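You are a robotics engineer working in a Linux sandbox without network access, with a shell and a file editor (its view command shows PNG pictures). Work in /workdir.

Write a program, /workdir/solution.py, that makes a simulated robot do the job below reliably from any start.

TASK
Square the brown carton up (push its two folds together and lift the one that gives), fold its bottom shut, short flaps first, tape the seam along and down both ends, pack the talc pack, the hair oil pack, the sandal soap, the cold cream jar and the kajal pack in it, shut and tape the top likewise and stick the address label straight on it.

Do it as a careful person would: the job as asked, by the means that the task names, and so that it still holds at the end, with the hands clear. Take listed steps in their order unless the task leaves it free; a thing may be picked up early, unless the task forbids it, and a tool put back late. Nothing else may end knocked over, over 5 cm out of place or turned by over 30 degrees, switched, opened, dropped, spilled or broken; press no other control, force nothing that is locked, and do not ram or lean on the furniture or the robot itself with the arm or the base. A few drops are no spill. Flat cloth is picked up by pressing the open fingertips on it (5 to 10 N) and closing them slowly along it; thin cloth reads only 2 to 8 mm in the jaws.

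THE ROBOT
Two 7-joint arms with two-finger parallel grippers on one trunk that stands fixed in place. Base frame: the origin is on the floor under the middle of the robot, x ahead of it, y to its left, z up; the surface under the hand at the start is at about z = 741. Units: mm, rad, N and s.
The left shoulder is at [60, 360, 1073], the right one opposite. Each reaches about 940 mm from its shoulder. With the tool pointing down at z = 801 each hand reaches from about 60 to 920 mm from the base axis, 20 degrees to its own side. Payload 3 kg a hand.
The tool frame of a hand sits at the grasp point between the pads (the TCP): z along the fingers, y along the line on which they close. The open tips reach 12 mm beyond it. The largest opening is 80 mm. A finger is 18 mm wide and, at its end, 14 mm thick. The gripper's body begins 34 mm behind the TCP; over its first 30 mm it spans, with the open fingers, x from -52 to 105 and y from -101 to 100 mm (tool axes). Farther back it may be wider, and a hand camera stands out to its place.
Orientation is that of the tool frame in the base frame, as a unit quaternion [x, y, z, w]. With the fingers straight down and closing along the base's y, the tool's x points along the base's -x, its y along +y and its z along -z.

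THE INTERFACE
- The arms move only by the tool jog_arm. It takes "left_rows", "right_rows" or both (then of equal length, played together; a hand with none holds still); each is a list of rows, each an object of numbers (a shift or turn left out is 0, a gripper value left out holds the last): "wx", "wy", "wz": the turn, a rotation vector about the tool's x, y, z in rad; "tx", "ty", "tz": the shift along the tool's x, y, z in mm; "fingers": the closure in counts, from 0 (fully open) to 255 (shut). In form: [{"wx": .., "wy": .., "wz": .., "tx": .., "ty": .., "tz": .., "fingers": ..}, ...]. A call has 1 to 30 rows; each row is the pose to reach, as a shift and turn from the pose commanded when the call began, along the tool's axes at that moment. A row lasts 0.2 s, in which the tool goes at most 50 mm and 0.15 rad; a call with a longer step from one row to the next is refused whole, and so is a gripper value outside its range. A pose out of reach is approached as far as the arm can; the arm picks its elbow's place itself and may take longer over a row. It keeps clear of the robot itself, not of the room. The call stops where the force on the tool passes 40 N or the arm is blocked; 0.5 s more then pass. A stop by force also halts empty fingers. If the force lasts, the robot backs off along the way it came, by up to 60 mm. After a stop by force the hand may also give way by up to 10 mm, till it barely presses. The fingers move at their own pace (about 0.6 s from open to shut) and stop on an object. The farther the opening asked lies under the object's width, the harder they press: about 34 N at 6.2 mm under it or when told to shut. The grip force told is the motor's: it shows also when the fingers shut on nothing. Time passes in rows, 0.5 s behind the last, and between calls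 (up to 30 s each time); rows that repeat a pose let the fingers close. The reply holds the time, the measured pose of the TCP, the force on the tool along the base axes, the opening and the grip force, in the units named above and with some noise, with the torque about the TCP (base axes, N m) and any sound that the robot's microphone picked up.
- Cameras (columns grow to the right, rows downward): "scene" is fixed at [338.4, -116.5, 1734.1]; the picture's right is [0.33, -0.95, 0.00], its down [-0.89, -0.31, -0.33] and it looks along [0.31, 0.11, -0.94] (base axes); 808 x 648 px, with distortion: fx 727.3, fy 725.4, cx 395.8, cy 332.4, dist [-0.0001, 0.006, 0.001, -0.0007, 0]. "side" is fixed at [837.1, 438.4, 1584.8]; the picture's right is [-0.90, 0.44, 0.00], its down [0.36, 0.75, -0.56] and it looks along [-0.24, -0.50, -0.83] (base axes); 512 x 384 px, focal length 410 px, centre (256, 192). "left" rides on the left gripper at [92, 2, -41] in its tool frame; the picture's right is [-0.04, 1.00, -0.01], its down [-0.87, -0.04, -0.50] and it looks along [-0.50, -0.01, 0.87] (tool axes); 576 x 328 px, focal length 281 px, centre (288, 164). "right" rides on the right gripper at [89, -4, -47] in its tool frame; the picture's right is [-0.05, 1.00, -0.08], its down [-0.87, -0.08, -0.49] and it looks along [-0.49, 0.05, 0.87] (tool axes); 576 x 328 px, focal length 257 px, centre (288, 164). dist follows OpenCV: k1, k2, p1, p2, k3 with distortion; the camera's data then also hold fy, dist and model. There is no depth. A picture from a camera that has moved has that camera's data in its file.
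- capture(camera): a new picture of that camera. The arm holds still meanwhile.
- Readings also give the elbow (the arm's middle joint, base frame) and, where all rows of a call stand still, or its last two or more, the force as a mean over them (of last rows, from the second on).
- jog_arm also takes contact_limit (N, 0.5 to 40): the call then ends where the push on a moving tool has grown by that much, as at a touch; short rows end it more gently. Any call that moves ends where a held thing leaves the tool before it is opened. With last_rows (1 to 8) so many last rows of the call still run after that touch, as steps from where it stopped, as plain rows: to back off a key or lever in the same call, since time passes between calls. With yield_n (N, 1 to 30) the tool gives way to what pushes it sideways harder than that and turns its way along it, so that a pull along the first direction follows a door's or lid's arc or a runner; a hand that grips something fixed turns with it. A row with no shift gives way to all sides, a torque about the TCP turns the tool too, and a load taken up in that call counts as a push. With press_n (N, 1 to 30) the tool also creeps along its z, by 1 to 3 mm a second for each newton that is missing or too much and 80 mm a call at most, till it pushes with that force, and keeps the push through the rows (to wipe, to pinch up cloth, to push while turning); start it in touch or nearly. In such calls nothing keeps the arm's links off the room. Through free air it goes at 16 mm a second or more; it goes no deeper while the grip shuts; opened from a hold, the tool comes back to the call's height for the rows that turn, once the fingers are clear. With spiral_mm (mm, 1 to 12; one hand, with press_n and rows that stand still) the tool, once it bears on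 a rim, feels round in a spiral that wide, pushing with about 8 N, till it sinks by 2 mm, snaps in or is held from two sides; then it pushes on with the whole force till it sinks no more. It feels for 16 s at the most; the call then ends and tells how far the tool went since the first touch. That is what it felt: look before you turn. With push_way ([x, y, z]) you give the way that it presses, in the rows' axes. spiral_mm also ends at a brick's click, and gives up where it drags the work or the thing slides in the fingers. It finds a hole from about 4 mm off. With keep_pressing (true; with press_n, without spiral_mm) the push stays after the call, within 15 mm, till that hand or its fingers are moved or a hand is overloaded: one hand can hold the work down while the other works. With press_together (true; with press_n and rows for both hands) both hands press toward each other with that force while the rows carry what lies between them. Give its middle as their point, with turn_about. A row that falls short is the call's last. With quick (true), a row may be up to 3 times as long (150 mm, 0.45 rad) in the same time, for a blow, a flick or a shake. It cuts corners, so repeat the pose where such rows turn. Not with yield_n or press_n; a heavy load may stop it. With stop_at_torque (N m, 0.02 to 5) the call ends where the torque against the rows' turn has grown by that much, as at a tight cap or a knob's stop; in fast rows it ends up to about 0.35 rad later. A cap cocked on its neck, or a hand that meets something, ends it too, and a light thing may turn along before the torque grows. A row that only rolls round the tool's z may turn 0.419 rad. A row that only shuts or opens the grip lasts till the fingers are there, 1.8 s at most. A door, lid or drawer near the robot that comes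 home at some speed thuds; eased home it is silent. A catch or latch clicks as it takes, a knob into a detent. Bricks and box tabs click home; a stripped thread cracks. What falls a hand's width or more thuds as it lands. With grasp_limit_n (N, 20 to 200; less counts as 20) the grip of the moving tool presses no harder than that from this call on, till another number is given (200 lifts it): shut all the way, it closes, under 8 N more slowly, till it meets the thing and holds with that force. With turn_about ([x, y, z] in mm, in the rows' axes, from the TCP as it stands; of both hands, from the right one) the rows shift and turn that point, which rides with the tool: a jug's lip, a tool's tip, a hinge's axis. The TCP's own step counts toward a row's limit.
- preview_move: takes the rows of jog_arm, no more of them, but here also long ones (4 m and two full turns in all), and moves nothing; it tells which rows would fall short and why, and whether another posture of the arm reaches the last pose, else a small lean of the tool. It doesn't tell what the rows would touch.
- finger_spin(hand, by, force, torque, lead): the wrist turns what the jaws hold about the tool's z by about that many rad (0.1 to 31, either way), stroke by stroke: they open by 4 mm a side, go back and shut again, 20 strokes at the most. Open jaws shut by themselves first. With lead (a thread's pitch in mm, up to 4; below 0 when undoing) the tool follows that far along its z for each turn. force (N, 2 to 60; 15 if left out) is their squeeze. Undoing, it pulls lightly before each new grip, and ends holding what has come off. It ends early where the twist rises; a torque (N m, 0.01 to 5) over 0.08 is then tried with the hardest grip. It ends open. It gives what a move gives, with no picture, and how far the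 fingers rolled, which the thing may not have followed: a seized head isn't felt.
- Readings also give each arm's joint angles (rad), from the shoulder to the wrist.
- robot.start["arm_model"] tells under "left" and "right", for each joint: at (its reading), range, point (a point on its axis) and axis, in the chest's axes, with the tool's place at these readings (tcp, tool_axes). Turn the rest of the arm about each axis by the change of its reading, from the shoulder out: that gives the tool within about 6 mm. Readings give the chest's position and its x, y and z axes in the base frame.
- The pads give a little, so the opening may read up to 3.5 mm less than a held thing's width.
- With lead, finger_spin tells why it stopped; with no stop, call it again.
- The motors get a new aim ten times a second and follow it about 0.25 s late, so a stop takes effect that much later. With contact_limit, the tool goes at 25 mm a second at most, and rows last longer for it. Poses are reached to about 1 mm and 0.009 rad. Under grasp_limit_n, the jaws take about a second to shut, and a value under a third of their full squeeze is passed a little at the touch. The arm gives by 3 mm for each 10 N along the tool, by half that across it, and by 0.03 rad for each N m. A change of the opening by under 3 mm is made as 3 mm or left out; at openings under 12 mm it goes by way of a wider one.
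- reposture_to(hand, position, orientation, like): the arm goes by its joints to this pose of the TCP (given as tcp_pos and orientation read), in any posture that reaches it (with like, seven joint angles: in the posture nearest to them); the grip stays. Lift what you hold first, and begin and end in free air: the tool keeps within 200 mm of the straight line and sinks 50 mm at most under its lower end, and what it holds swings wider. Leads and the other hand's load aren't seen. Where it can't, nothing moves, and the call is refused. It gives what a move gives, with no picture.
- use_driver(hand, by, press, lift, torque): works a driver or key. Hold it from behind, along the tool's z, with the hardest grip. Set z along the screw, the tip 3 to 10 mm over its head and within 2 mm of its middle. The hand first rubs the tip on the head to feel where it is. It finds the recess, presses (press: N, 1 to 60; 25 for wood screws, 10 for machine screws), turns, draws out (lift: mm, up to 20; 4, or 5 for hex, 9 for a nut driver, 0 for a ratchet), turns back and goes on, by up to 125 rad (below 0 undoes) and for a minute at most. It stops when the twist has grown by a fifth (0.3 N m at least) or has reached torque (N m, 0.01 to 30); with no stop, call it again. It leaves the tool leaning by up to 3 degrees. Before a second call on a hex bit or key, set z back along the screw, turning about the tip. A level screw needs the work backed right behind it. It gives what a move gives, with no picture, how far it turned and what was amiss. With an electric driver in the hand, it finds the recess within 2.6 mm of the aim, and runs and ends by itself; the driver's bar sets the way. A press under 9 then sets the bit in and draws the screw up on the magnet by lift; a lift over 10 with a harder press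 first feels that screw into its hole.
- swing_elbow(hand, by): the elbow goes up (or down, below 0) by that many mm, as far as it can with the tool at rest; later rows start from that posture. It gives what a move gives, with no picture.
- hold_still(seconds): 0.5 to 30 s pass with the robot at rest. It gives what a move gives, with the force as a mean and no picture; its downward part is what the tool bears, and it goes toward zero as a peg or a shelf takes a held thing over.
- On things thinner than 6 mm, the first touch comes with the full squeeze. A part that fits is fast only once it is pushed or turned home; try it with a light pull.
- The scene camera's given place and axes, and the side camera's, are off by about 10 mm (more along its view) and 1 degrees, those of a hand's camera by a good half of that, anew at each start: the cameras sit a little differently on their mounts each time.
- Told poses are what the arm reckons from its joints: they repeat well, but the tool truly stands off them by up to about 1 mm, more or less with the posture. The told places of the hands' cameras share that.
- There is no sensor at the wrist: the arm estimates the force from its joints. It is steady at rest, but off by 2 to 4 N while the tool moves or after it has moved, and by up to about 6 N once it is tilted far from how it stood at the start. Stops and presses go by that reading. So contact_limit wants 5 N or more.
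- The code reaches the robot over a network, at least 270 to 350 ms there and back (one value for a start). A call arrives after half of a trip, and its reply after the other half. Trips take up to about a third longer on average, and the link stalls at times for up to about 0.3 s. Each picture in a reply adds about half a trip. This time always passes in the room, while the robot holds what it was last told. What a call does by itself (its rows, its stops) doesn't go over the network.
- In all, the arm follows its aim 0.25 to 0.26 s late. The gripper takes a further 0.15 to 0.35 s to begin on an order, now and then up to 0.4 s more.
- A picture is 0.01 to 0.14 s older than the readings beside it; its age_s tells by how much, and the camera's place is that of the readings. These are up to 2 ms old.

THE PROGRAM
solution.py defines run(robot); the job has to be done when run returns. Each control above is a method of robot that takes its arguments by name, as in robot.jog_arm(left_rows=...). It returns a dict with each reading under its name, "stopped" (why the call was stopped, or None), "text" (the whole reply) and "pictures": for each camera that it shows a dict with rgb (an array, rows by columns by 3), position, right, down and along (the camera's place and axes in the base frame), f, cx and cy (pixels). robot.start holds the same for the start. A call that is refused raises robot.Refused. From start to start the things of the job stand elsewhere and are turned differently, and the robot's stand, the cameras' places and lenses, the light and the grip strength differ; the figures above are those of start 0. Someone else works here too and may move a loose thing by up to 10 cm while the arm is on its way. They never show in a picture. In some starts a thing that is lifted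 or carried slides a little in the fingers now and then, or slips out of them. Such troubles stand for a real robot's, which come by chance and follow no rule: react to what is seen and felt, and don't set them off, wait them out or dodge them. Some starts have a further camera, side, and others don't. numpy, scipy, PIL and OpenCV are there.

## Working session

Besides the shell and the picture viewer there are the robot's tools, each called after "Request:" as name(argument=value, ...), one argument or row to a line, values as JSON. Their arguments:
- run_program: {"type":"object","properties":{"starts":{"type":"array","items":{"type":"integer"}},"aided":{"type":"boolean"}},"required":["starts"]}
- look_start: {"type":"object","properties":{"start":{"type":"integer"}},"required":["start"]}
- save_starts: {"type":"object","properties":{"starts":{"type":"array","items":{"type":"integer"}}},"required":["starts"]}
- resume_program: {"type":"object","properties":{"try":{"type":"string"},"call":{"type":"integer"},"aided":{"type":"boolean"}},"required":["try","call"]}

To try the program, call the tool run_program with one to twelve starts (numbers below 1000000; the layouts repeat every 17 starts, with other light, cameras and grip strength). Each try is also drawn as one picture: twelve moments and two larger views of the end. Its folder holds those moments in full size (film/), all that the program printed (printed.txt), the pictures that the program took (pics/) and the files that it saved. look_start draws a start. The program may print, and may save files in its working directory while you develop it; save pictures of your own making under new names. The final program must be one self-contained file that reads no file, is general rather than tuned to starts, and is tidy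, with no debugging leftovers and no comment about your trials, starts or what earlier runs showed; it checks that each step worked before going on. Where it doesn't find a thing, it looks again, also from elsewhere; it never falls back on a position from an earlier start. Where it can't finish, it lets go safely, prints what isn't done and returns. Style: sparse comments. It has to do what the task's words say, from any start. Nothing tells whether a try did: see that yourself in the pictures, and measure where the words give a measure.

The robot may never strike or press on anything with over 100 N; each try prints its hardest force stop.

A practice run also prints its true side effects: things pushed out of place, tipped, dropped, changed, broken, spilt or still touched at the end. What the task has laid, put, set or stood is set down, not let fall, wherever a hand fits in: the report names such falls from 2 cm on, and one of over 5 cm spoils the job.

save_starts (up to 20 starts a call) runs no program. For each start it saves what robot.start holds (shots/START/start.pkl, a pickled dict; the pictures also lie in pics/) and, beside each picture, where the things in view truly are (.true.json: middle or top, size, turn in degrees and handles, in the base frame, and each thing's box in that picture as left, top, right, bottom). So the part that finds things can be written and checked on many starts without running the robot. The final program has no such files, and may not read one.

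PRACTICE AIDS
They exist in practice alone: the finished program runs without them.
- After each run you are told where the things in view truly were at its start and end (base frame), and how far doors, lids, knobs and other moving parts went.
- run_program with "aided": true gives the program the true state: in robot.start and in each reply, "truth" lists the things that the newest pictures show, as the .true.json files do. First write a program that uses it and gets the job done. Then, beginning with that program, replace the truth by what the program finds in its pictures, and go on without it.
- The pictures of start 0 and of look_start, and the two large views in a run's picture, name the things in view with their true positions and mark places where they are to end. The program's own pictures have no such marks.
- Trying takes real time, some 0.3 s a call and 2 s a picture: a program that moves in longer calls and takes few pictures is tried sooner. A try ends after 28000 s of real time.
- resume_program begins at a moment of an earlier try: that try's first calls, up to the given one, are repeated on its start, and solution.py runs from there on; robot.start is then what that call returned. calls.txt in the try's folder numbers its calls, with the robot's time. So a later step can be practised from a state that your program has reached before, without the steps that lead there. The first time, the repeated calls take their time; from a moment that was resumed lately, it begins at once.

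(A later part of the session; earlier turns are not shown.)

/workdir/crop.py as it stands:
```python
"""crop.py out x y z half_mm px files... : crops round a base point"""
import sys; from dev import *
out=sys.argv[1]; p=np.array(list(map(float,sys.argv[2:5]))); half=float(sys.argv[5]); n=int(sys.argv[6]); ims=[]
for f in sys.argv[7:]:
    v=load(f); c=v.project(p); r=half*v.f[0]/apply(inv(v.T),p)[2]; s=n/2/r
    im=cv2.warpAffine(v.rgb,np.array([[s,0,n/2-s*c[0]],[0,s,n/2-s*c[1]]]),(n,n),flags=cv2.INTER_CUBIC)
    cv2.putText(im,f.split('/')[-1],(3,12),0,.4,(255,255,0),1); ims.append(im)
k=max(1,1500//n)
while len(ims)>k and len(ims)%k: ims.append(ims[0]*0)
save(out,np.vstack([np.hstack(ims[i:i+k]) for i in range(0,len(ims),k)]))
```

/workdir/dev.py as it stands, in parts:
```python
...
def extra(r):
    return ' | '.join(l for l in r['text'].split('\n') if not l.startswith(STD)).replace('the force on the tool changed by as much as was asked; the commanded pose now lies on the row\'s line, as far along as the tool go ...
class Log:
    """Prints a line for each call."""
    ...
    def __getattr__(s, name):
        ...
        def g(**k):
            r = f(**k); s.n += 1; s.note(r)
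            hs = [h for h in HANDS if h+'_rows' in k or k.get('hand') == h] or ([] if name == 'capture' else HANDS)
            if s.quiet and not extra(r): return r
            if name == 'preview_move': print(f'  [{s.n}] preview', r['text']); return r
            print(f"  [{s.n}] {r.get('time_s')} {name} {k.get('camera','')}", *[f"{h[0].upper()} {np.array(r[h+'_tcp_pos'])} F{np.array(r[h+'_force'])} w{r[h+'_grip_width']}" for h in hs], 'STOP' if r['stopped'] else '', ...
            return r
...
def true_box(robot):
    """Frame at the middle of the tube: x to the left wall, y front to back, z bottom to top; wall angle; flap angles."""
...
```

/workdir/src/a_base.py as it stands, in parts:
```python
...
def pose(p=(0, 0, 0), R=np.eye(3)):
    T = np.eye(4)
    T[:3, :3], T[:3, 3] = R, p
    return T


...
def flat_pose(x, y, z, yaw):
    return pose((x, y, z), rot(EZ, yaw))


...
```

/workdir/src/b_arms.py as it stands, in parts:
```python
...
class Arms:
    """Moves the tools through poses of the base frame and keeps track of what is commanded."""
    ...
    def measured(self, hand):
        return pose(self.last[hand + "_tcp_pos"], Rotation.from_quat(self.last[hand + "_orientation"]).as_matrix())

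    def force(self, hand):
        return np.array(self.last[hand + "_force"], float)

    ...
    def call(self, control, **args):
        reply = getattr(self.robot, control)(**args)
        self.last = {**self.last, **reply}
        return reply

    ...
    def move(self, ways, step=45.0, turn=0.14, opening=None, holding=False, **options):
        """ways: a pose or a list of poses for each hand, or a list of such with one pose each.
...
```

View /workdir/v/a.png

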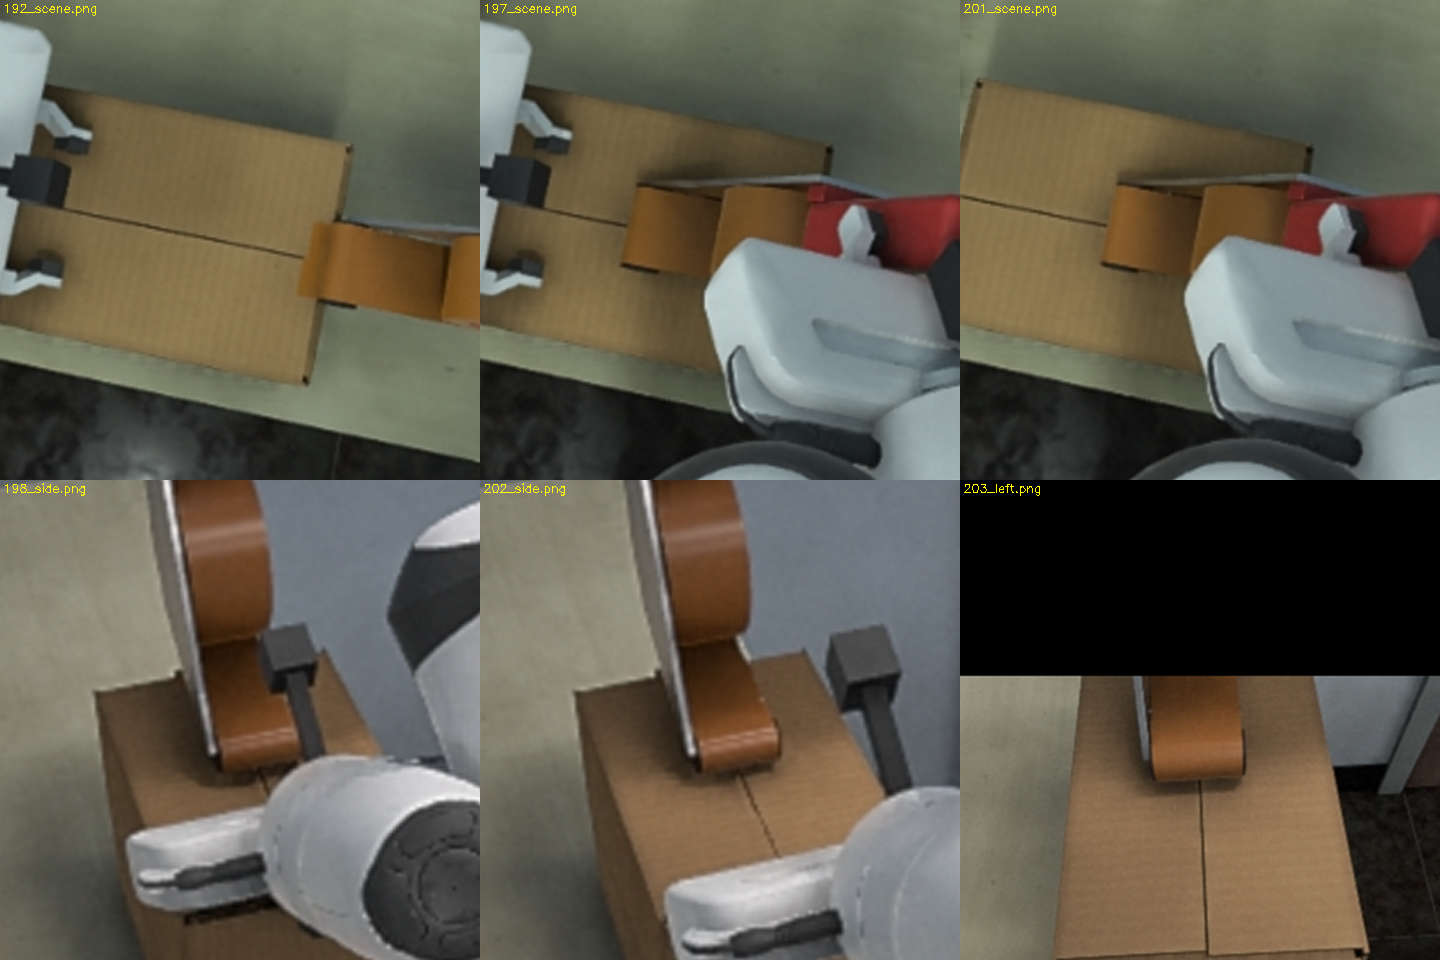

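```bash
cd /workdir
sed -n 134,143p runs/031_start13/calls.txt | tr '\n' ';'
cat > solution.py <<'EOF'
import sys; sys.path.insert(0,'/workdir')
from dev import *
def run(robot):
    robot = Log(robot, 2); A = Arms(robot)
    zt=733
    H = pose((-5,0,4), rot(EY,-40)@aim(-EZ,EX))
    def rep(*w):
        B,a,fl=true_box(robot); print(*w,A.force('left')[2].round(),A.force('right').round(),(inv(K)@A.measured('right')@inv(H)@pose((234,-32,0)))[1:3,3].round(),(inv(K)@B)[:2,3].round() if B is not None else '',*[f'{k}{v}' for k,v in sorted(fl.items()) if v not in (0,90)],extra(A.last))
    def shot(*cs):
        for c in cs: A.call('capture', camera=c)
    K=flat_pose(671.5,-227,zt+174,6.5)
    def gun(y,z,th):
        x = -np.cos(rad(th))*EY - np.sin(rad(th))*EZ
        n = np.cross(EZ,EY)
        return K@pose((0,y,z),np.column_stack([x,np.cross(n,x),n]))@pose((-234,32,0))@H
    L=lambda z,y=70:K@pose((0,y,z),rot(EX,35)@aim(-EY,EZ))@pose((9,0,-12))
    A.move({'left':L(70)},opening=70); A.move({'left':L(-8)},step=6); rep('held')
    def go(*p):
        assert not A.move({'right':[gun(*q) for q in p]},step=6,turn=.05); rep(p[-1])
    A.move({'right':gun(-145,-45,130)},step=15)
    for y in (-130,-127,-125,-123,-121): go((y,-45,130))
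    go((-121,-25,130)); go((-121,-4,125))
    go((-118,3,120),(-112,6,115)); go((-70,6,110)); go((-10,6,110))
    A.move({'left':[L(30),L(90,200),pose((530,400,1050),DOWN)]},step=25); rep('left off')
    go((30,8,90)); go((70,8,70)); go((108,8,50)); go((116,7,45)); go((122,0,45)); go((122,-20,45)); go((122,-45,45)); shot('scene','side')
    go((140,-45,45)); go((170,-25,45)); go((200,0,45)); go((200,60,45)); shot('scene','side')
    A.move({'right':[gun(100,120,70),gun(-250,120,110)]}); shot('scene','side')
EOF
python - <<'EOF'
s=open('/workdir/dev.py').read()
s=s.replace("if s.quiet and not extra(r): return r","if s.quiet==2 or s.quiet and not extra(r): return r")
open('/workdir/dev.py','w').write(s)
EOF
```

```text
134 279.2 s jog_arm;135 283.7 s jog_arm;136 289.3 s reposture_to;137 289.6 s capture;138 291.6 s jog_arm;139 295.1 s jog_arm;140 297.5 s jog_arm;141 299.6 s jog_arm;142 300.0 s capture;143 300.6 s capture;
```

Request:
resume_program(
  try="031_start13",
  call=137,
  aided=true,
)

```text
start 13: the program ran to its end; ended at 361 s after 32 calls; force stops 0; side effects: parcel gun is still touched; picture: runs/033_start13/film.png
truly, at the start (base frame, mm): brown carton middle [754.0, -189.0, 735.0], turned -78.0 degrees; talc pack middle [846.0, -1.0, 747.0], turned -8.0 degrees; brown carton inside top [713.0, -198.0, 811.0], turned -78.0 degrees; hair oil pack middle [584.0, 14.0, 750.0], turned 125.0 degrees; sandal soap middle [597.0, 115.0, 746.0], turned 62.0 degrees; cold cream jar middle [683.0, 210.0, 751.0], turned -65.0 degrees; kajal pack middle [746.0, -17.0, 742.0], turned -84.0 degrees; address label middle [827.0, 122.0, 808.0], turned -84.0 degrees; brown carton front bottom flap middle [670.0, -207.0, 735.0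], turned to 0.0 degrees (shut 90.0, open 0.0); brown carton left bottom flap middle [666.0, -172.0, 741.0], turned to 0.0 degrees (shut 90.0, open 0.0); brown carton back bottom flap middle [701.0, -353.0, 744.0], turned to 0.0 degrees (shut 90.0, open 0.0); brown carton right bottom flap middle [712.0, -387.0, 737.0], turned to -0.0 degrees (shut 90.0, open 0.0); label feeder middle [853.0, 125.0, 770.0], turned -84.0 degrees; brown carton left wall middle [747.0, -155.0, 741.0], turned to 2.0 degrees (shut 90.0, open 0.0); brown carton back wall middle [785.0, -336.0, 744.0], turned to 178.0 degrees (shut 90.0, open 0.0); brown carton left top flap middle [828.0, -138.0, 741.0], turned to 0.0 degrees (shut 90.0, open 0.0)
truly, at the end (base frame, mm): brown carton middle [476.0, 462.0, 829.0], turned 95.0 degrees; talc pack middle [846.0, -1.0, 747.0], turned -8.0 degrees; hair oil pack middle [530.0, 148.0, 750.0], turned -171.0 degrees; sandal soap middle [609.0, 195.0, 746.0], turned 54.0 degrees; cold cream jar middle [683.0, 210.0, 751.0], turned -65.0 degrees; kajal pack middle [746.0, -17.0, 742.0], turned -84.0 degrees; address label middle [827.0, 122.0, 808.0], turned -84.0 degrees; red tape gun middle [707.0, -566.0, 1133.0], turned 99.0 degrees; brown carton left top flap middle [563.0, 358.0, 912.0], turned to 1.2 degrees (shut 90.0, open 0.0); brown carton front top flap middle [476.0, 462.0, 915.0], turned to 0.9 degrees (shut 90.0, open 0.0); brown carton back top flap middle [628.0, 476.0, 916.0], turned to 1.1 degrees (shut 90.0, open 0.0); brown carton right top flap middle [542.0, 579.0, 912.0], turned to 1.3 degrees (shut 90.0, open 0.0); brown carton left wall middle [563.0, 357.0, 829.0], turned to 89.9 degrees (shut 90.0, open 0.0); brown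 carton back wall middle [629.0, 476.0, 830.0], turned to 90.1 degrees (shut 90.0, open 0.0); brown carton left bottom flap middle [560.0, 395.0, 783.0], turned to 87.1 degrees (shut 90.0, open 0.0); brown carton front bottom flap middle [507.0, 464.0, 757.0], turned to 51.8 degrees (shut 90.0, open 0.0)
truly, parts that move: brown carton front bottom flap turns from 90 (shut) to 0 (open) degrees: 0 at the start, 0 to 90.2 on the way, 51.8 at the end; brown carton left bottom flap turns from 90 (shut) to 0 (open) degrees: 0 at the start, 0 to 89.9 on the way, 87.1 at the end; brown carton back bottom flap turns from 90 (shut) to 0 (open) degrees: 0 at the start, 0 to 90 on the way, 50.8 at the end; brown carton right bottom flap turns from 90 (shut) to 0 (open) degrees: -0 at the start, -0 to 89.9 on the way, 87 at the end; brown carton left wall turns from 90 (shut) to 0 (open) degrees: 2 at the start, 2 to 89.9 on the way, 89.9 at the end; brown carton back wall turns from 90 (shut) to 0 (open) degrees: 178 at the start, 90.1 to 178 on the way, 90.1 at the end; brown carton left top flap turns from 90 (shut) to 0 (open) degrees: 0 at the start, 0 to 1.2 on the way, 1.2 at the end; brown carton right wall turns from 90 (shut) to 0 (open) degrees: 88.9 at the start, 88.9 to 89.9 on the way, 89.9 at the end
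held 17.0 [-1.  1. -1.] [-200.   60.] [ 0. -0.] 
(-130, -45, 130) 16.0 [-2.  0.  0.] [-130.  -44.] [ 0. -0.] 
(-127, -45, 130) 16.0 [-2. -0. -0.] [-128.  -45.] [ 0. -0.] heard: rip
(-125, -45, 130) 16.0 [-2. -2.  0.] [-128.  -46.] [ 0. -0.] 
(-123, -45, 130) 16.0 [-1. -3.  0.] [-128.  -48.] [ 0. -0.] 
(-121, -45, 130) 16.0 [-1. -4. -0.] [-127.  -48.] [ 0. -0.] 
(-121, -25, 130) 15.0 [-2. -4. -1.] [-127.  -29.] [0. 0.] 
(-121, -4, 125) 15.0 [-0. -2. -3.] [-125.   -6.] [0. 1.] heard: rip
(-112, 6, 115) 16.0 [-1. -3. -0.] [-120.    3.] [1. 4.] heard: rip
(-70, 6, 110) 19.0 [ 1. -5. -2.] [-79.   4.] [4. 8.] heard: rip
(-10, 6, 110) 16.0 [ 0. -6. -2.] [-23.   2.] [ 5. 34.] 
left off -1.0 [-1.  1. -3.] [-10.   6.] [  2. 158.] bb52 fb52 lb87 rb87 
(30, 8, 90) 0.0 [ 0.  2. -2.] [30.  8.] [  2. 158.] bb52 fb52 lb87 rb87 
(70, 8, 70) -1.0 [-1.  2. -3.] [70.  8.] [  8. 191.] bb51 fb51 lb87 rb87 
(108, 8, 50) -1.0 [-2.  3. -2.] [106.   9.] [ 10. 238.] bb51 fb51 lb87 rb87 heard: snap
(116, 7, 45) -1.0 [-2.  3. -3.] [117.   6.] [ 12. 265.] bb51 fb51 lb87 rb87 rt3 
(122, 0, 45) -1.0 [-2.  4. -3.] [122.   0.] [ 10. 273.] bb51 fb51 lb87 rb87 rt3 
(122, -20, 45) -1.0 [-1.  2. -1.] [121. -19.] [  7. 286.] bb51 fb51 lb87 rb87 rt2 
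(122, -45, 45) -0.0 [-0.  2. -3.] [122. -45.] [  6. 303.] bb51 fb51 lb87 rb87 rt2 
(140, -45, 45) 0.0 [-1.  4. -4.] [141. -46.] [  8. 321.] bb51 fb51 lb87 rb87 rt2 
(170, -25, 45) -1.0 [-1.  2. -4.] [170. -25.] [ 10. 341.] bb51 fb51 lb87 rb87 rt4 
(200, 0, 45) -1.0 [-0.  3. -4.] [200.   0.] [ 15. 369.] bb51 fb51 lb87 rb87 rt5 
(200, 60, 45) -2.0 [-1.  5. -5.] [201.  60.] [-39. 705.] bt1 ft1 lb87 lt1 rt1
```

```bash
cd /workdir; ls; cat solution.py
```

```text
__pycache__
crop.py
dev.py
exp
mont.py
pics
runs
shots
solution.py
src
start0
v
import sys; sys.path.insert(0,'/workdir')
from dev import *
def run(robot):
    robot = Log(robot, 2); A = Arms(robot)
    zt=733
    H = pose((-5,0,4), rot(EY,-40)@aim(-EZ,EX))
    def rep(*w):
        B,a,fl=true_box(robot); print(*w,A.force('left')[2].round(),A.force('right').round(),(inv(K)@A.measured('right')@inv(H)@pose((234,-32,0)))[1:3,3].round(),(inv(K)@B)[:2,3].round() if B is not None else '',*[f'{k}{v}' for k,v in sorted(fl.items()) if v not in (0,90)],extra(A.last))
    def shot(*cs):
        for c in cs: A.call('capture', camera=c)
    K=flat_pose(671.5,-227,zt+174,6.5)
    def gun(y,z,th):
        x = -np.cos(rad(th))*EY - np.sin(rad(th))*EZ
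        n = np.cross(EZ,EY)
        return K@pose((0,y,z),np.column_stack([x,np.cross(n,x),n]))@pose((-234,32,0))@H
    L=lambda z,y=70:K@pose((0,y,z),rot(EX,35)@aim(-EY,EZ))@pose((9,0,-12))
    A.move({'left':L(70)},opening=70); A.move({'left':L(-8)},step=6); rep('held')
    def go(*p):
        assert not A.move({'right':[gun(*q) for q in p]},step=6,turn=.05); rep(p[-1])
    A.move({'right':gun(-145,-45,130)},step=15)
    for y in (-130,-127,-125,-123,-121): go((y,-45,130))
    go((-121,-25,130)); go((-121,-4,125))
    go((-118,3,120),(-112,6,115)); go((-70,6,110)); go((-10,6,110))
    A.move({'left':[L(30),L(90,200),pose((530,400,1050),DOWN)]},step=25); rep('left off')
    go((30,8,90)); go((70,8,70)); go((108,8,50)); go((116,7,45)); go((122,0,45)); go((122,-20,45)); go((122,-45,45)); shot('scene','side')
    go((140,-45,45)); go((170,-25,45)); go((200,0,45)); go((200,60,45)); shot('scene','side')
    A.move({'right':[gun(100,120,70),gun(-250,120,110)]}); shot('scene','side')
```

```bash
cd /workdir; cat src/a_base.py src/a_kin.py src/b_arms.py src/c_cam.py dev.py
```

```text
import re

import cv2
import numpy as np
from scipy import ndimage
from scipy.optimize import least_squares
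from scipy.spatial.transform import Rotation

HANDS = ("left", "right")
EX, EY, EZ = np.eye(3)
rad, deg = np.radians, np.degrees


class Failed(Exception):
    pass


# ---------------------------------------------------------------- geometry

def unit(v):
    v = np.asarray(v, float)
    return v / np.linalg.norm(v)


def wrap(angle, period=360.0):
    return (angle + period / 2) % period - period / 2


def heading(v):
    return deg(np.arctan2(v[1], v[0]))


def rot(axis, angle):
    return Rotation.from_rotvec(unit(axis) * rad(angle)).as_matrix()


def pose(p=(0, 0, 0), R=np.eye(3)):
    T = np.eye(4)
    T[:3, :3], T[:3, 3] = R, p
    return T


def inv(T):
    return pose(-T[:3, :3].T @ T[:3, 3], T[:3, :3].T)


def apply(T, points):
    return np.asarray(points, float) @ T[:3, :3].T + T[:3, 3]


def flat_pose(x, y, z, yaw):
    return pose((x, y, z), rot(EZ, yaw))


def shifted(T, by):
    return pose(T[:3, 3] + np.asarray(by, float), T[:3, :3])


def turn_about(point, axis, angle):
    R = rot(axis, angle)
    return pose(np.asarray(point, float) - R @ point, R)


def aim(z, x):
    """Tool axes with the fingers along z and the camera's side toward x."""
    z = unit(z)
    y = unit(np.cross(z, x))
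    return np.column_stack([np.cross(y, z), y, z])


def rotvec(R):
    return Rotation.from_matrix(R).as_rotvec()


def gap(A, B):
    return np.linalg.norm(A[:3, 3] - B[:3, 3]), np.linalg.norm(rotvec(A[:3, :3].T @ B[:3, :3]))


def blend(A, B, s):
    turn = Rotation.from_rotvec(rotvec(A[:3, :3].T @ B[:3, :3]) * s).as_matrix()
    return pose(A[:3, 3] * (1 - s) + B[:3, 3] * s, A[:3, :3] @ turn)


DOWN = aim(-EZ, -EX)


class Chain:
    """One arm's joints, to foresee what it can reach."""

    def __init__(self, model, chest):
        self.zero = np.array(model["at"])
        self.low, self.high = np.array(model["range"]).T
        self.points = apply(chest, model["point"])
        self.axes = np.array([chest[:3, :3] @ unit(a) for a in model["axis"]])
        self.skew = np.array([np.cross(np.eye(3), a) for a in self.axes])
        self.skew2 = self.skew @ self.skew
        self.tool = chest @ pose(model["tcp"], Rotation.from_matrix(np.array(model["tool_axes"]).T).as_matrix())
        self.shoulder = self.points[0]
        self.low[3] = max(self.low[3], 0.55)

    def forward(self, q):
        d = (q - self.zero)[:, None, None]
        turns = np.eye(3) + np.sin(d) * self.skew + (1 - np.cos(d)) * self.skew2
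        R, p = np.eye(3), np.zeros(3)
        points, axes = np.empty((7, 3)), np.empty((7, 3))
        for i in range(7):
            points[i], axes[i] = R @ self.points[i] + p, R @ self.axes[i]
            R = R @ turns[i]
            p = points[i] - R @ self.points[i]
        return pose(p, R) @ self.tool, points, axes

    def solve(self, goal, q, steps=25):
        """Joint angles near q for that pose, and by how many mm they miss it."""
        q = q.copy()
        for k in range(steps + 1):
            T, points, axes = self.forward(q)
            error = np.r_[(goal[:3, 3] - T[:3, 3]) / 300, cv2.Rodrigues(goal[:3, :3] @ T[:3, :3].T)[0][:, 0]]
            miss = 300 * np.linalg.norm(error)
            if k == steps or (miss < 0.5 and k >= 2):
                return q, miss
            J = np.vstack([np.cross(axes, T[:3, 3] - points).T / 300, axes.T])
            ease = 0.3 * (np.maximum(self.low + 0.5 - q, 0) - np.maximum(q - self.high + 0.5, 0)) * (k < steps - 8)
            for _ in range(2):
                back = J.T @ np.linalg.inv(J @ J.T + 0.002 * np.eye(6))
                dq = back @ error + ease - back @ (J @ ease)
                ended = ((q <= self.low) & (dq < 0)) | ((q >= self.high) & (dq > 0))
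                if not ended.any():
                    break
                J[:, ended] = 0
            q = np.clip(q + dq / max(1.0, np.abs(dq).max() / 0.3), self.low, self.high)

    def follow(self, q, poses):
        """The posture at the end of the way, and the least room (rad) to a joint's end on it; below 0 if it fails."""
        room, here = 9.0, self.forward(q)[0]
        for goal in poses:
            d, a = gap(here, goal)
            n = int(max(d / 80, a / 0.3)) + 1
            for i in range(n):
                q, miss = self.solve(blend(here, goal, (i + 1) / n), q)
                if miss > 1.5:
                    return q, -miss
                room = min(room, np.minimum(q - self.low, self.high - q).min())
            here = goal
        return q, room


# ---------------------------------------------------------------- arms

class Arms:
    """Moves the tools through poses of the base frame and keeps track of what is commanded."""

    def __init__(self, robot):
        self.robot = robot
        self.last = robot.start
        self.cmd = {h: self.measured(h) for h in HANDS}
        chest = pose(self.last["chest position"], np.array(self.last["chest axes"]).T)
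        self.chain = {h: Chain(self.last["arm_model"][h], chest) for h in HANDS}

    def measured(self, hand):
        return pose(self.last[hand + "_tcp_pos"], Rotation.from_quat(self.last[hand + "_orientation"]).as_matrix())

    def force(self, hand):
        return np.array(self.last[hand + "_force"], float)

    def width(self, hand):
        return self.last[hand + "_grip_width"]

    def joints(self, hand):
        return np.array(self.last[hand + "_joint angles"], float)

    def call(self, control, **args):
        reply = getattr(self.robot, control)(**args)
        self.last = {**self.last, **reply}
        return reply

    def rows(self, hand, poses, openings):
        rows = []
        for T, opening in zip(poses, openings):
            D = inv(self.cmd[hand]) @ T
            row = dict(zip(("tx", "ty", "tz", "wx", "wy", "wz"), map(float, np.r_[D[:3, 3], rotvec(D[:3, :3])])))
            if opening is not None:
                row["fingers"] = int(round(255 * (1 - np.clip(opening, 0, 80) / 80)))
            rows.append(row)
        return rows

    def move(self, ways, step=45.0, turn=0.14, opening=None, holding=False, **options):
        """ways: a pose or a list of poses for each hand, or a list of such with one pose each.
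        opening: one for all, or one for each pose. Returns why the move was stopped, or None."""
        if isinstance(ways, list):
            ways = {h: [w[h] for w in ways] for h in ways[0]}
        ways = {h: [w] if isinstance(w, np.ndarray) else list(w) for h, w in ways.items()}
        legs = max(map(len, ways.values()))
        ways = {h: [self.cmd[h]] + w + w[-1:] * (legs - len(w)) for h, w in ways.items()}
        dense, openings = {h: [] for h in ways}, []
        for k in range(legs):
            spans = [gap(w[k], w[k + 1]) for w in ways.values()]
            n = max(1, int(np.ceil(max(max(d / step, a / turn) for d, a in spans) - 1e-6)))
            openings += [opening[k] if np.ndim(opening) else opening] * n
            for h, w in ways.items():
                dense[h] += [blend(w[k], w[k + 1], (i + 1) / n) for i in range(n)]
        k = 0
        while k < len(openings):
            part = {h: d[k:k + 30] for h, d in dense.items()}
            reply = self.call("jog_arm", **{h + "_rows": self.rows(h, d, openings[k:]) for h, d in part.items()}, **options)
            why = reply["stopped"] or ("out of reach" if "out of reach" in reply["text"] else None)
            for h, d in part.items():
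                self.cmd[h] = d[-1]
                if why or "press_n" in options:
                    self.resync(h)
            row = re.search(r"stopped in row (\d+)", reply["text"])
            if why and (holding or "left the tool" not in reply["text"]):
                return why
            k += int(row.group(1)) if row else 30
        return None

    def resync(self, hand):
        self.cmd[hand] = self.measured(hand)

    def grip(self, hands, opening, **options):
        hands = [hands] if isinstance(hands, str) else hands
        self.move({h: self.cmd[h] for h in hands}, opening=opening, **options)
        return self.width(hands[0])


# ---------------------------------------------------------------- cameras

class View:
    def __init__(self, picture, name=""):
        self.name = name
        self.rgb = np.ascontiguousarray(picture["rgb"], np.uint8)
        axes = np.column_stack([picture["right"], picture["down"], picture["along"]])
        self.T = pose(picture["position"], Rotation.from_matrix(axes).as_matrix())
        self.f = np.array([picture["f"], picture.get("fy") or picture["f"]], float)
        self.c = np.array([picture["cx"], picture["cy"]], float) - 0.5
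        dist = picture.get("dist")
        self.dist = np.zeros(5) if dist is None else np.r_[np.asarray(dist, float), np.zeros(5)][:5]
        self.size = self.rgb.shape[1::-1]

    def distort(self, xy):
        k1, k2, p1, p2, k3 = self.dist
        x, y = xy[..., 0], xy[..., 1]
        r2 = np.minimum(x * x + y * y, 3.0)
        k = 1 + r2 * (k1 + r2 * (k2 + r2 * k3))
        return np.stack([x * k + 2 * p1 * x * y + p2 * (r2 + 2 * x * x), y * k + p1 * (r2 + 2 * y * y) + 2 * p2 * x * y], -1)

    def project(self, points):
        q = apply(inv(self.T), points)
        xy = q[..., :2] / np.maximum(q[..., 2:], 1e-3)
        return np.clip((self.distort(xy) if self.dist.any() else xy) * self.f + self.c, -2e4, 2e4)

    def rays(self, pixels):
        seen = (np.asarray(pixels, float) - self.c) / self.f
        xy = seen
        for _ in range(6 if self.dist.any() else 0):
            xy = xy + seen - self.distort(xy)
        return np.concatenate([xy, np.ones_like(xy[..., :1])], -1) @ self.T[:3, :3].T

    def at_height(self, pixels, z):
        d = self.rays(pixels)
        return self.T[:3, 3] + d * (z - self.T[2, 3]) / d[..., 2:]

    def inside(self, pixels, margin=0):
        return np.all((pixels >= margin) & (pixels <= np.array(self.size) - 1 - margin), -1)

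    def plan(self, frame, xs, ys, image=None):
        """The picture as it falls on the xy plane of frame, indexed by x, then y."""
        grid = np.stack([*np.meshgrid(xs, ys, indexing="ij"), np.zeros((len(xs), len(ys)))], -1)
        pixels = self.project(apply(frame, grid)).astype(np.float32)
        return cv2.remap(self.rgb if image is None else image, pixels, None, cv2.INTER_LINEAR), self.inside(pixels)
import glob, time, pickle, os, json
for _f in sorted(glob.glob('/workdir/src/*.py')):
    exec(compile(open(_f).read(), _f, 'exec'))
np.set_printoptions(precision=1, suppress=True, linewidth=200)
STD = ('stops so far','taken','time_s','left_','right_','chest','left joints','right joints')
def extra(r):
    return ' | '.join(l for l in r['text'].split('\n') if not l.startswith(STD)).replace('the force on the tool changed by as much as was asked; the commanded pose now lies on the row\'s line, as far along as the tool got','touch')
class Log:
    """Prints a line for each call."""
    def __init__(s, robot, quiet=False):
        s.r = robot; s.start = robot.start;
        if 'arm_model' not in s.start: s.start = {**s.start, 'arm_model': pickle.load(open('/workdir/shots/0/start.pkl','rb'))['arm_model']}
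        if 'left_tcp_pos' not in s.start: s.start = {**s.start, **robot.hold_still(seconds=0.5)}
        s.Refused = robot.Refused; s.n = 0; s.T = {}; s.quiet = quiet
        s.note(robot.start)
    def note(s, r):
        s.seen = [t['name'] for t in r.get('truth') or []]
        for t in r.get('truth') or []: s.T[t['name']] = t
    def __getattr__(s, name):
        f = getattr(s.r, name)
        def g(**k):
            r = f(**k); s.n += 1; s.note(r)
            hs = [h for h in HANDS if h+'_rows' in k or k.get('hand') == h] or ([] if name == 'capture' else HANDS)
            if s.quiet==2 or s.quiet and not extra(r): return r
            if name == 'preview_move': print(f'  [{s.n}] preview', r['text']); return r
            print(f"  [{s.n}] {r.get('time_s')} {name} {k.get('camera','')}", *[f"{h[0].upper()} {np.array(r[h+'_tcp_pos'])} F{np.array(r[h+'_force'])} w{r[h+'_grip_width']}" for h in hs], 'STOP' if r['stopped'] else '', extra(r), flush=True)
            return r
        return g
    def wall(s):
        for n in s.seen:
            if n.endswith('wall'): return 180-s.T[n]['now'] if 'back' in n else s.T[n]['now']
    def carton(s, *more):
        o = []
        for n in s.seen:
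            t = s.T[n]
            if 'now' in t: o.append(f"{''.join(w[0] for w in n.split()[2:])}={t['now']:.0f}")
            elif n in ('brown carton',) or 'tape' in n or n in more: o.append(f"[{n} {t.get('centre', t.get('top'))} yaw {t.get('yaw')} tilt {t.get('tilt')} {t.get('handles','')}]")
        print('   truth:', *o)
def load(png):
    d = json.load(open(png[:-4]+'.json')); d['rgb'] = cv2.imread(png)[..., ::-1]
    return View(d, png[:-4].split('_')[-1])
def save(name, rgb): cv2.imwrite(name, np.ascontiguousarray(rgb[..., ::-1]))
def planimg(v, F, x0, x1, y0, y1, s=3, g=20):
    """x to the right, y up"""
    im = np.ascontiguousarray(v.plan(F, np.arange(x0, x1, 1/s), np.arange(y1, y0, -1/s))[0].transpose(1,0,2))
    for x in range(int(np.ceil(x0/g))*g, int(x1), g):
        cv2.putText(im, str(x), (int((x-x0)*s)-8, 10), 0, 0.33, (255,255,0), 1)
        for y in range(int(np.ceil(y0/g))*g, int(y1), g):
            cv2.circle(im, (int((x-x0)*s), int((y1-y)*s)), 1, (0,255,255), -1)
    for y in range(int(np.ceil(y0/g))*g, int(y1), g): cv2.putText(im, str(y), (0, int((y1-y)*s)+4), 0, 0.33, (255,255,0), 1)
    return im
def mount(robot, A, h):
    return inv(pose(robot.start[h+'_tcp_pos'], Rotation.from_quat(robot.start[h+'_orientation']).as_matrix())) @ View(robot.start['pictures'][h]).T
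def campose(Tc, at, d, up, dist):
    z = unit(d); dn = -unit(np.array(up)-z*(z@np.array(up)))
    return pose(np.array(at) - z*dist, np.column_stack([np.cross(dn,z),dn,z])) @ inv(Tc)

class Fake:
    def __init__(s,i): s.start=pickle.load(open(f'/workdir/shots/{i}/start.pkl','rb'))
def truth0(i):
    T={}
    for f in glob.glob(f'/workdir/shots/{i}/pics/*.true.json'):
        for t in json.load(open(f))['things']: T[t['name']]=t
    return T
def postures(C, poses, n=60, seed=0):
    rng=np.random.default_rng(seed); out=[]
    for _ in range(n):
        q=rng.uniform(C.low*.7,C.high*.7); q[0]*=.6; q[2]*=.7
        q,m=C.solve(poses[0],q,60)
        if m>1: continue
        for k in range(8): q,m=C.solve(poses[0],q)
        qe,room=C.follow(q,poses)
        out.append((room,q,qe,C.forward(q)[1][3],C.forward(qe)[1][3]))
    return sorted(out,key=lambda o:-o[0])
def repo(A,h,poses):
    o=[o for o in postures(A.chain[h],poses,40) if min(o[3][2],o[4][2])>1090]
    q0=A.joints(h)
    o.sort(key=lambda o:-min(o[0],.4)+.03*np.abs(o[1]-q0).sum())
    T=poses[0]
    r=A.call('reposture_to',hand=h,position=T[:3,3].tolist(),orientation=Rotation.from_matrix(T[:3,:3]).as_quat().tolist(),like=o[0][1].tolist())
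    A.cmd[h]=T
    print('   posture',round(o[0][0],2),o[0][1],'got',A.joints(h))
def repo(A,h,poses,zmin=1090,n=40):
    C=A.chain[h]
    o=[o for o in postures(C,poses,n) if min(o[3][2],o[4][2])>zmin]
    q0=A.joints(h)
    o.sort(key=lambda o:-min(o[0],.4)+.03*np.abs(o[1]-q0).sum())
    goto_q(A,h,o[0][1],poses[0])
    print('   posture',round(o[0][0],2),o[0][1],'got',A.joints(h))
def goto_q(A,h,q1,T1,depth=0):
    C=A.chain[h]
    try:
        A.call('reposture_to',hand=h,position=T1[:3,3].tolist(),orientation=Rotation.from_matrix(T1[:3,:3]).as_quat().tolist(),like=q1.tolist())
        A.cmd[h]=T1
    except A.robot.Refused as e:
        print('   refused',depth,e)
        if depth>2: raise
        qm=(A.joints(h)+q1)/2
        Tm=C.forward(qm)[0]; print('   mid was at',Tm[:3,3])
        Tm[:3,3]=(A.cmd[h][:3,3]+T1[:3,3])/2+(0,0,40)
        qm,miss=C.solve(Tm,qm,40)
        goto_q(A,h,qm,C.forward(qm)[0],depth+1); goto_q(A,h,q1,T1,depth+1)
def true_box(robot):
    """Frame at the middle of the tube: x to the left wall, y front to back, z bottom to top; wall angle; flap angles."""
    T={n:robot.T[n] for n in robot.seen}; a=robot.wall()
    if a is None: a=getattr(robot,'_a',90) if '_a' in robot.__dict__ else 90
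    robot.__dict__['_a']=a
    d=np.array([-np.cos(rad(a)),np.sin(rad(a)),0]); n=np.array([d[1],-d[0],0])
    C={'front':-75*d-2*EY,'back':75*d+2*EY,'left':110*EX+2*n,'right':-110*EX-2*n}
    N={'front':-EY,'back':EY,'left':n,'right':-n}
    P,Q,fl=[],[],{}
    for w,c in C.items():
        t=T.get('brown carton' if w=='front' else f'brown carton {w} wall')
        if t: P.append(c);Q.append(t['centre'])
        for e,s in (('top',1),('bottom',-1)):
            t=T.get(f'brown carton {w} {e} flap')
            if t:
                p=c+s*EZ*(48 if w in('front','back') else 44); P+=[p,p+38*(s*EZ*np.cos(rad(t['now']))-N[w]*np.sin(rad(t['now'])))]; Q+=[t['pivot'],t['centre']]; fl[w[0]+e[0]]=round(t['now'])
    if len(P)<3: return None,a,fl
    P,Q=np.array(P),np.array(Q); R=Rotation.align_vectors(Q-Q.mean(0),P-P.mean(0))[0].as_matrix()
    return pose(Q.mean(0)-R@P.mean(0),R),a,fl
def say(robot,A,*w):
    B,a,fl=true_box(robot)
    print(*w,'L',A.force('left'),'R',A.force('right'),f'a={a:.0f}',*(() if B is None else (B[:3,3].round().astype(int),f'yaw{heading(B[:3,0]):.0f} xz{deg(np.arcsin(B[2,0])):.0f} zz{deg(np.arcsin(B[2,2])):.0f}')),' '.join(f'{k}{v}' for k,v in sorted(fl.items()) if v),flush=True)
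```

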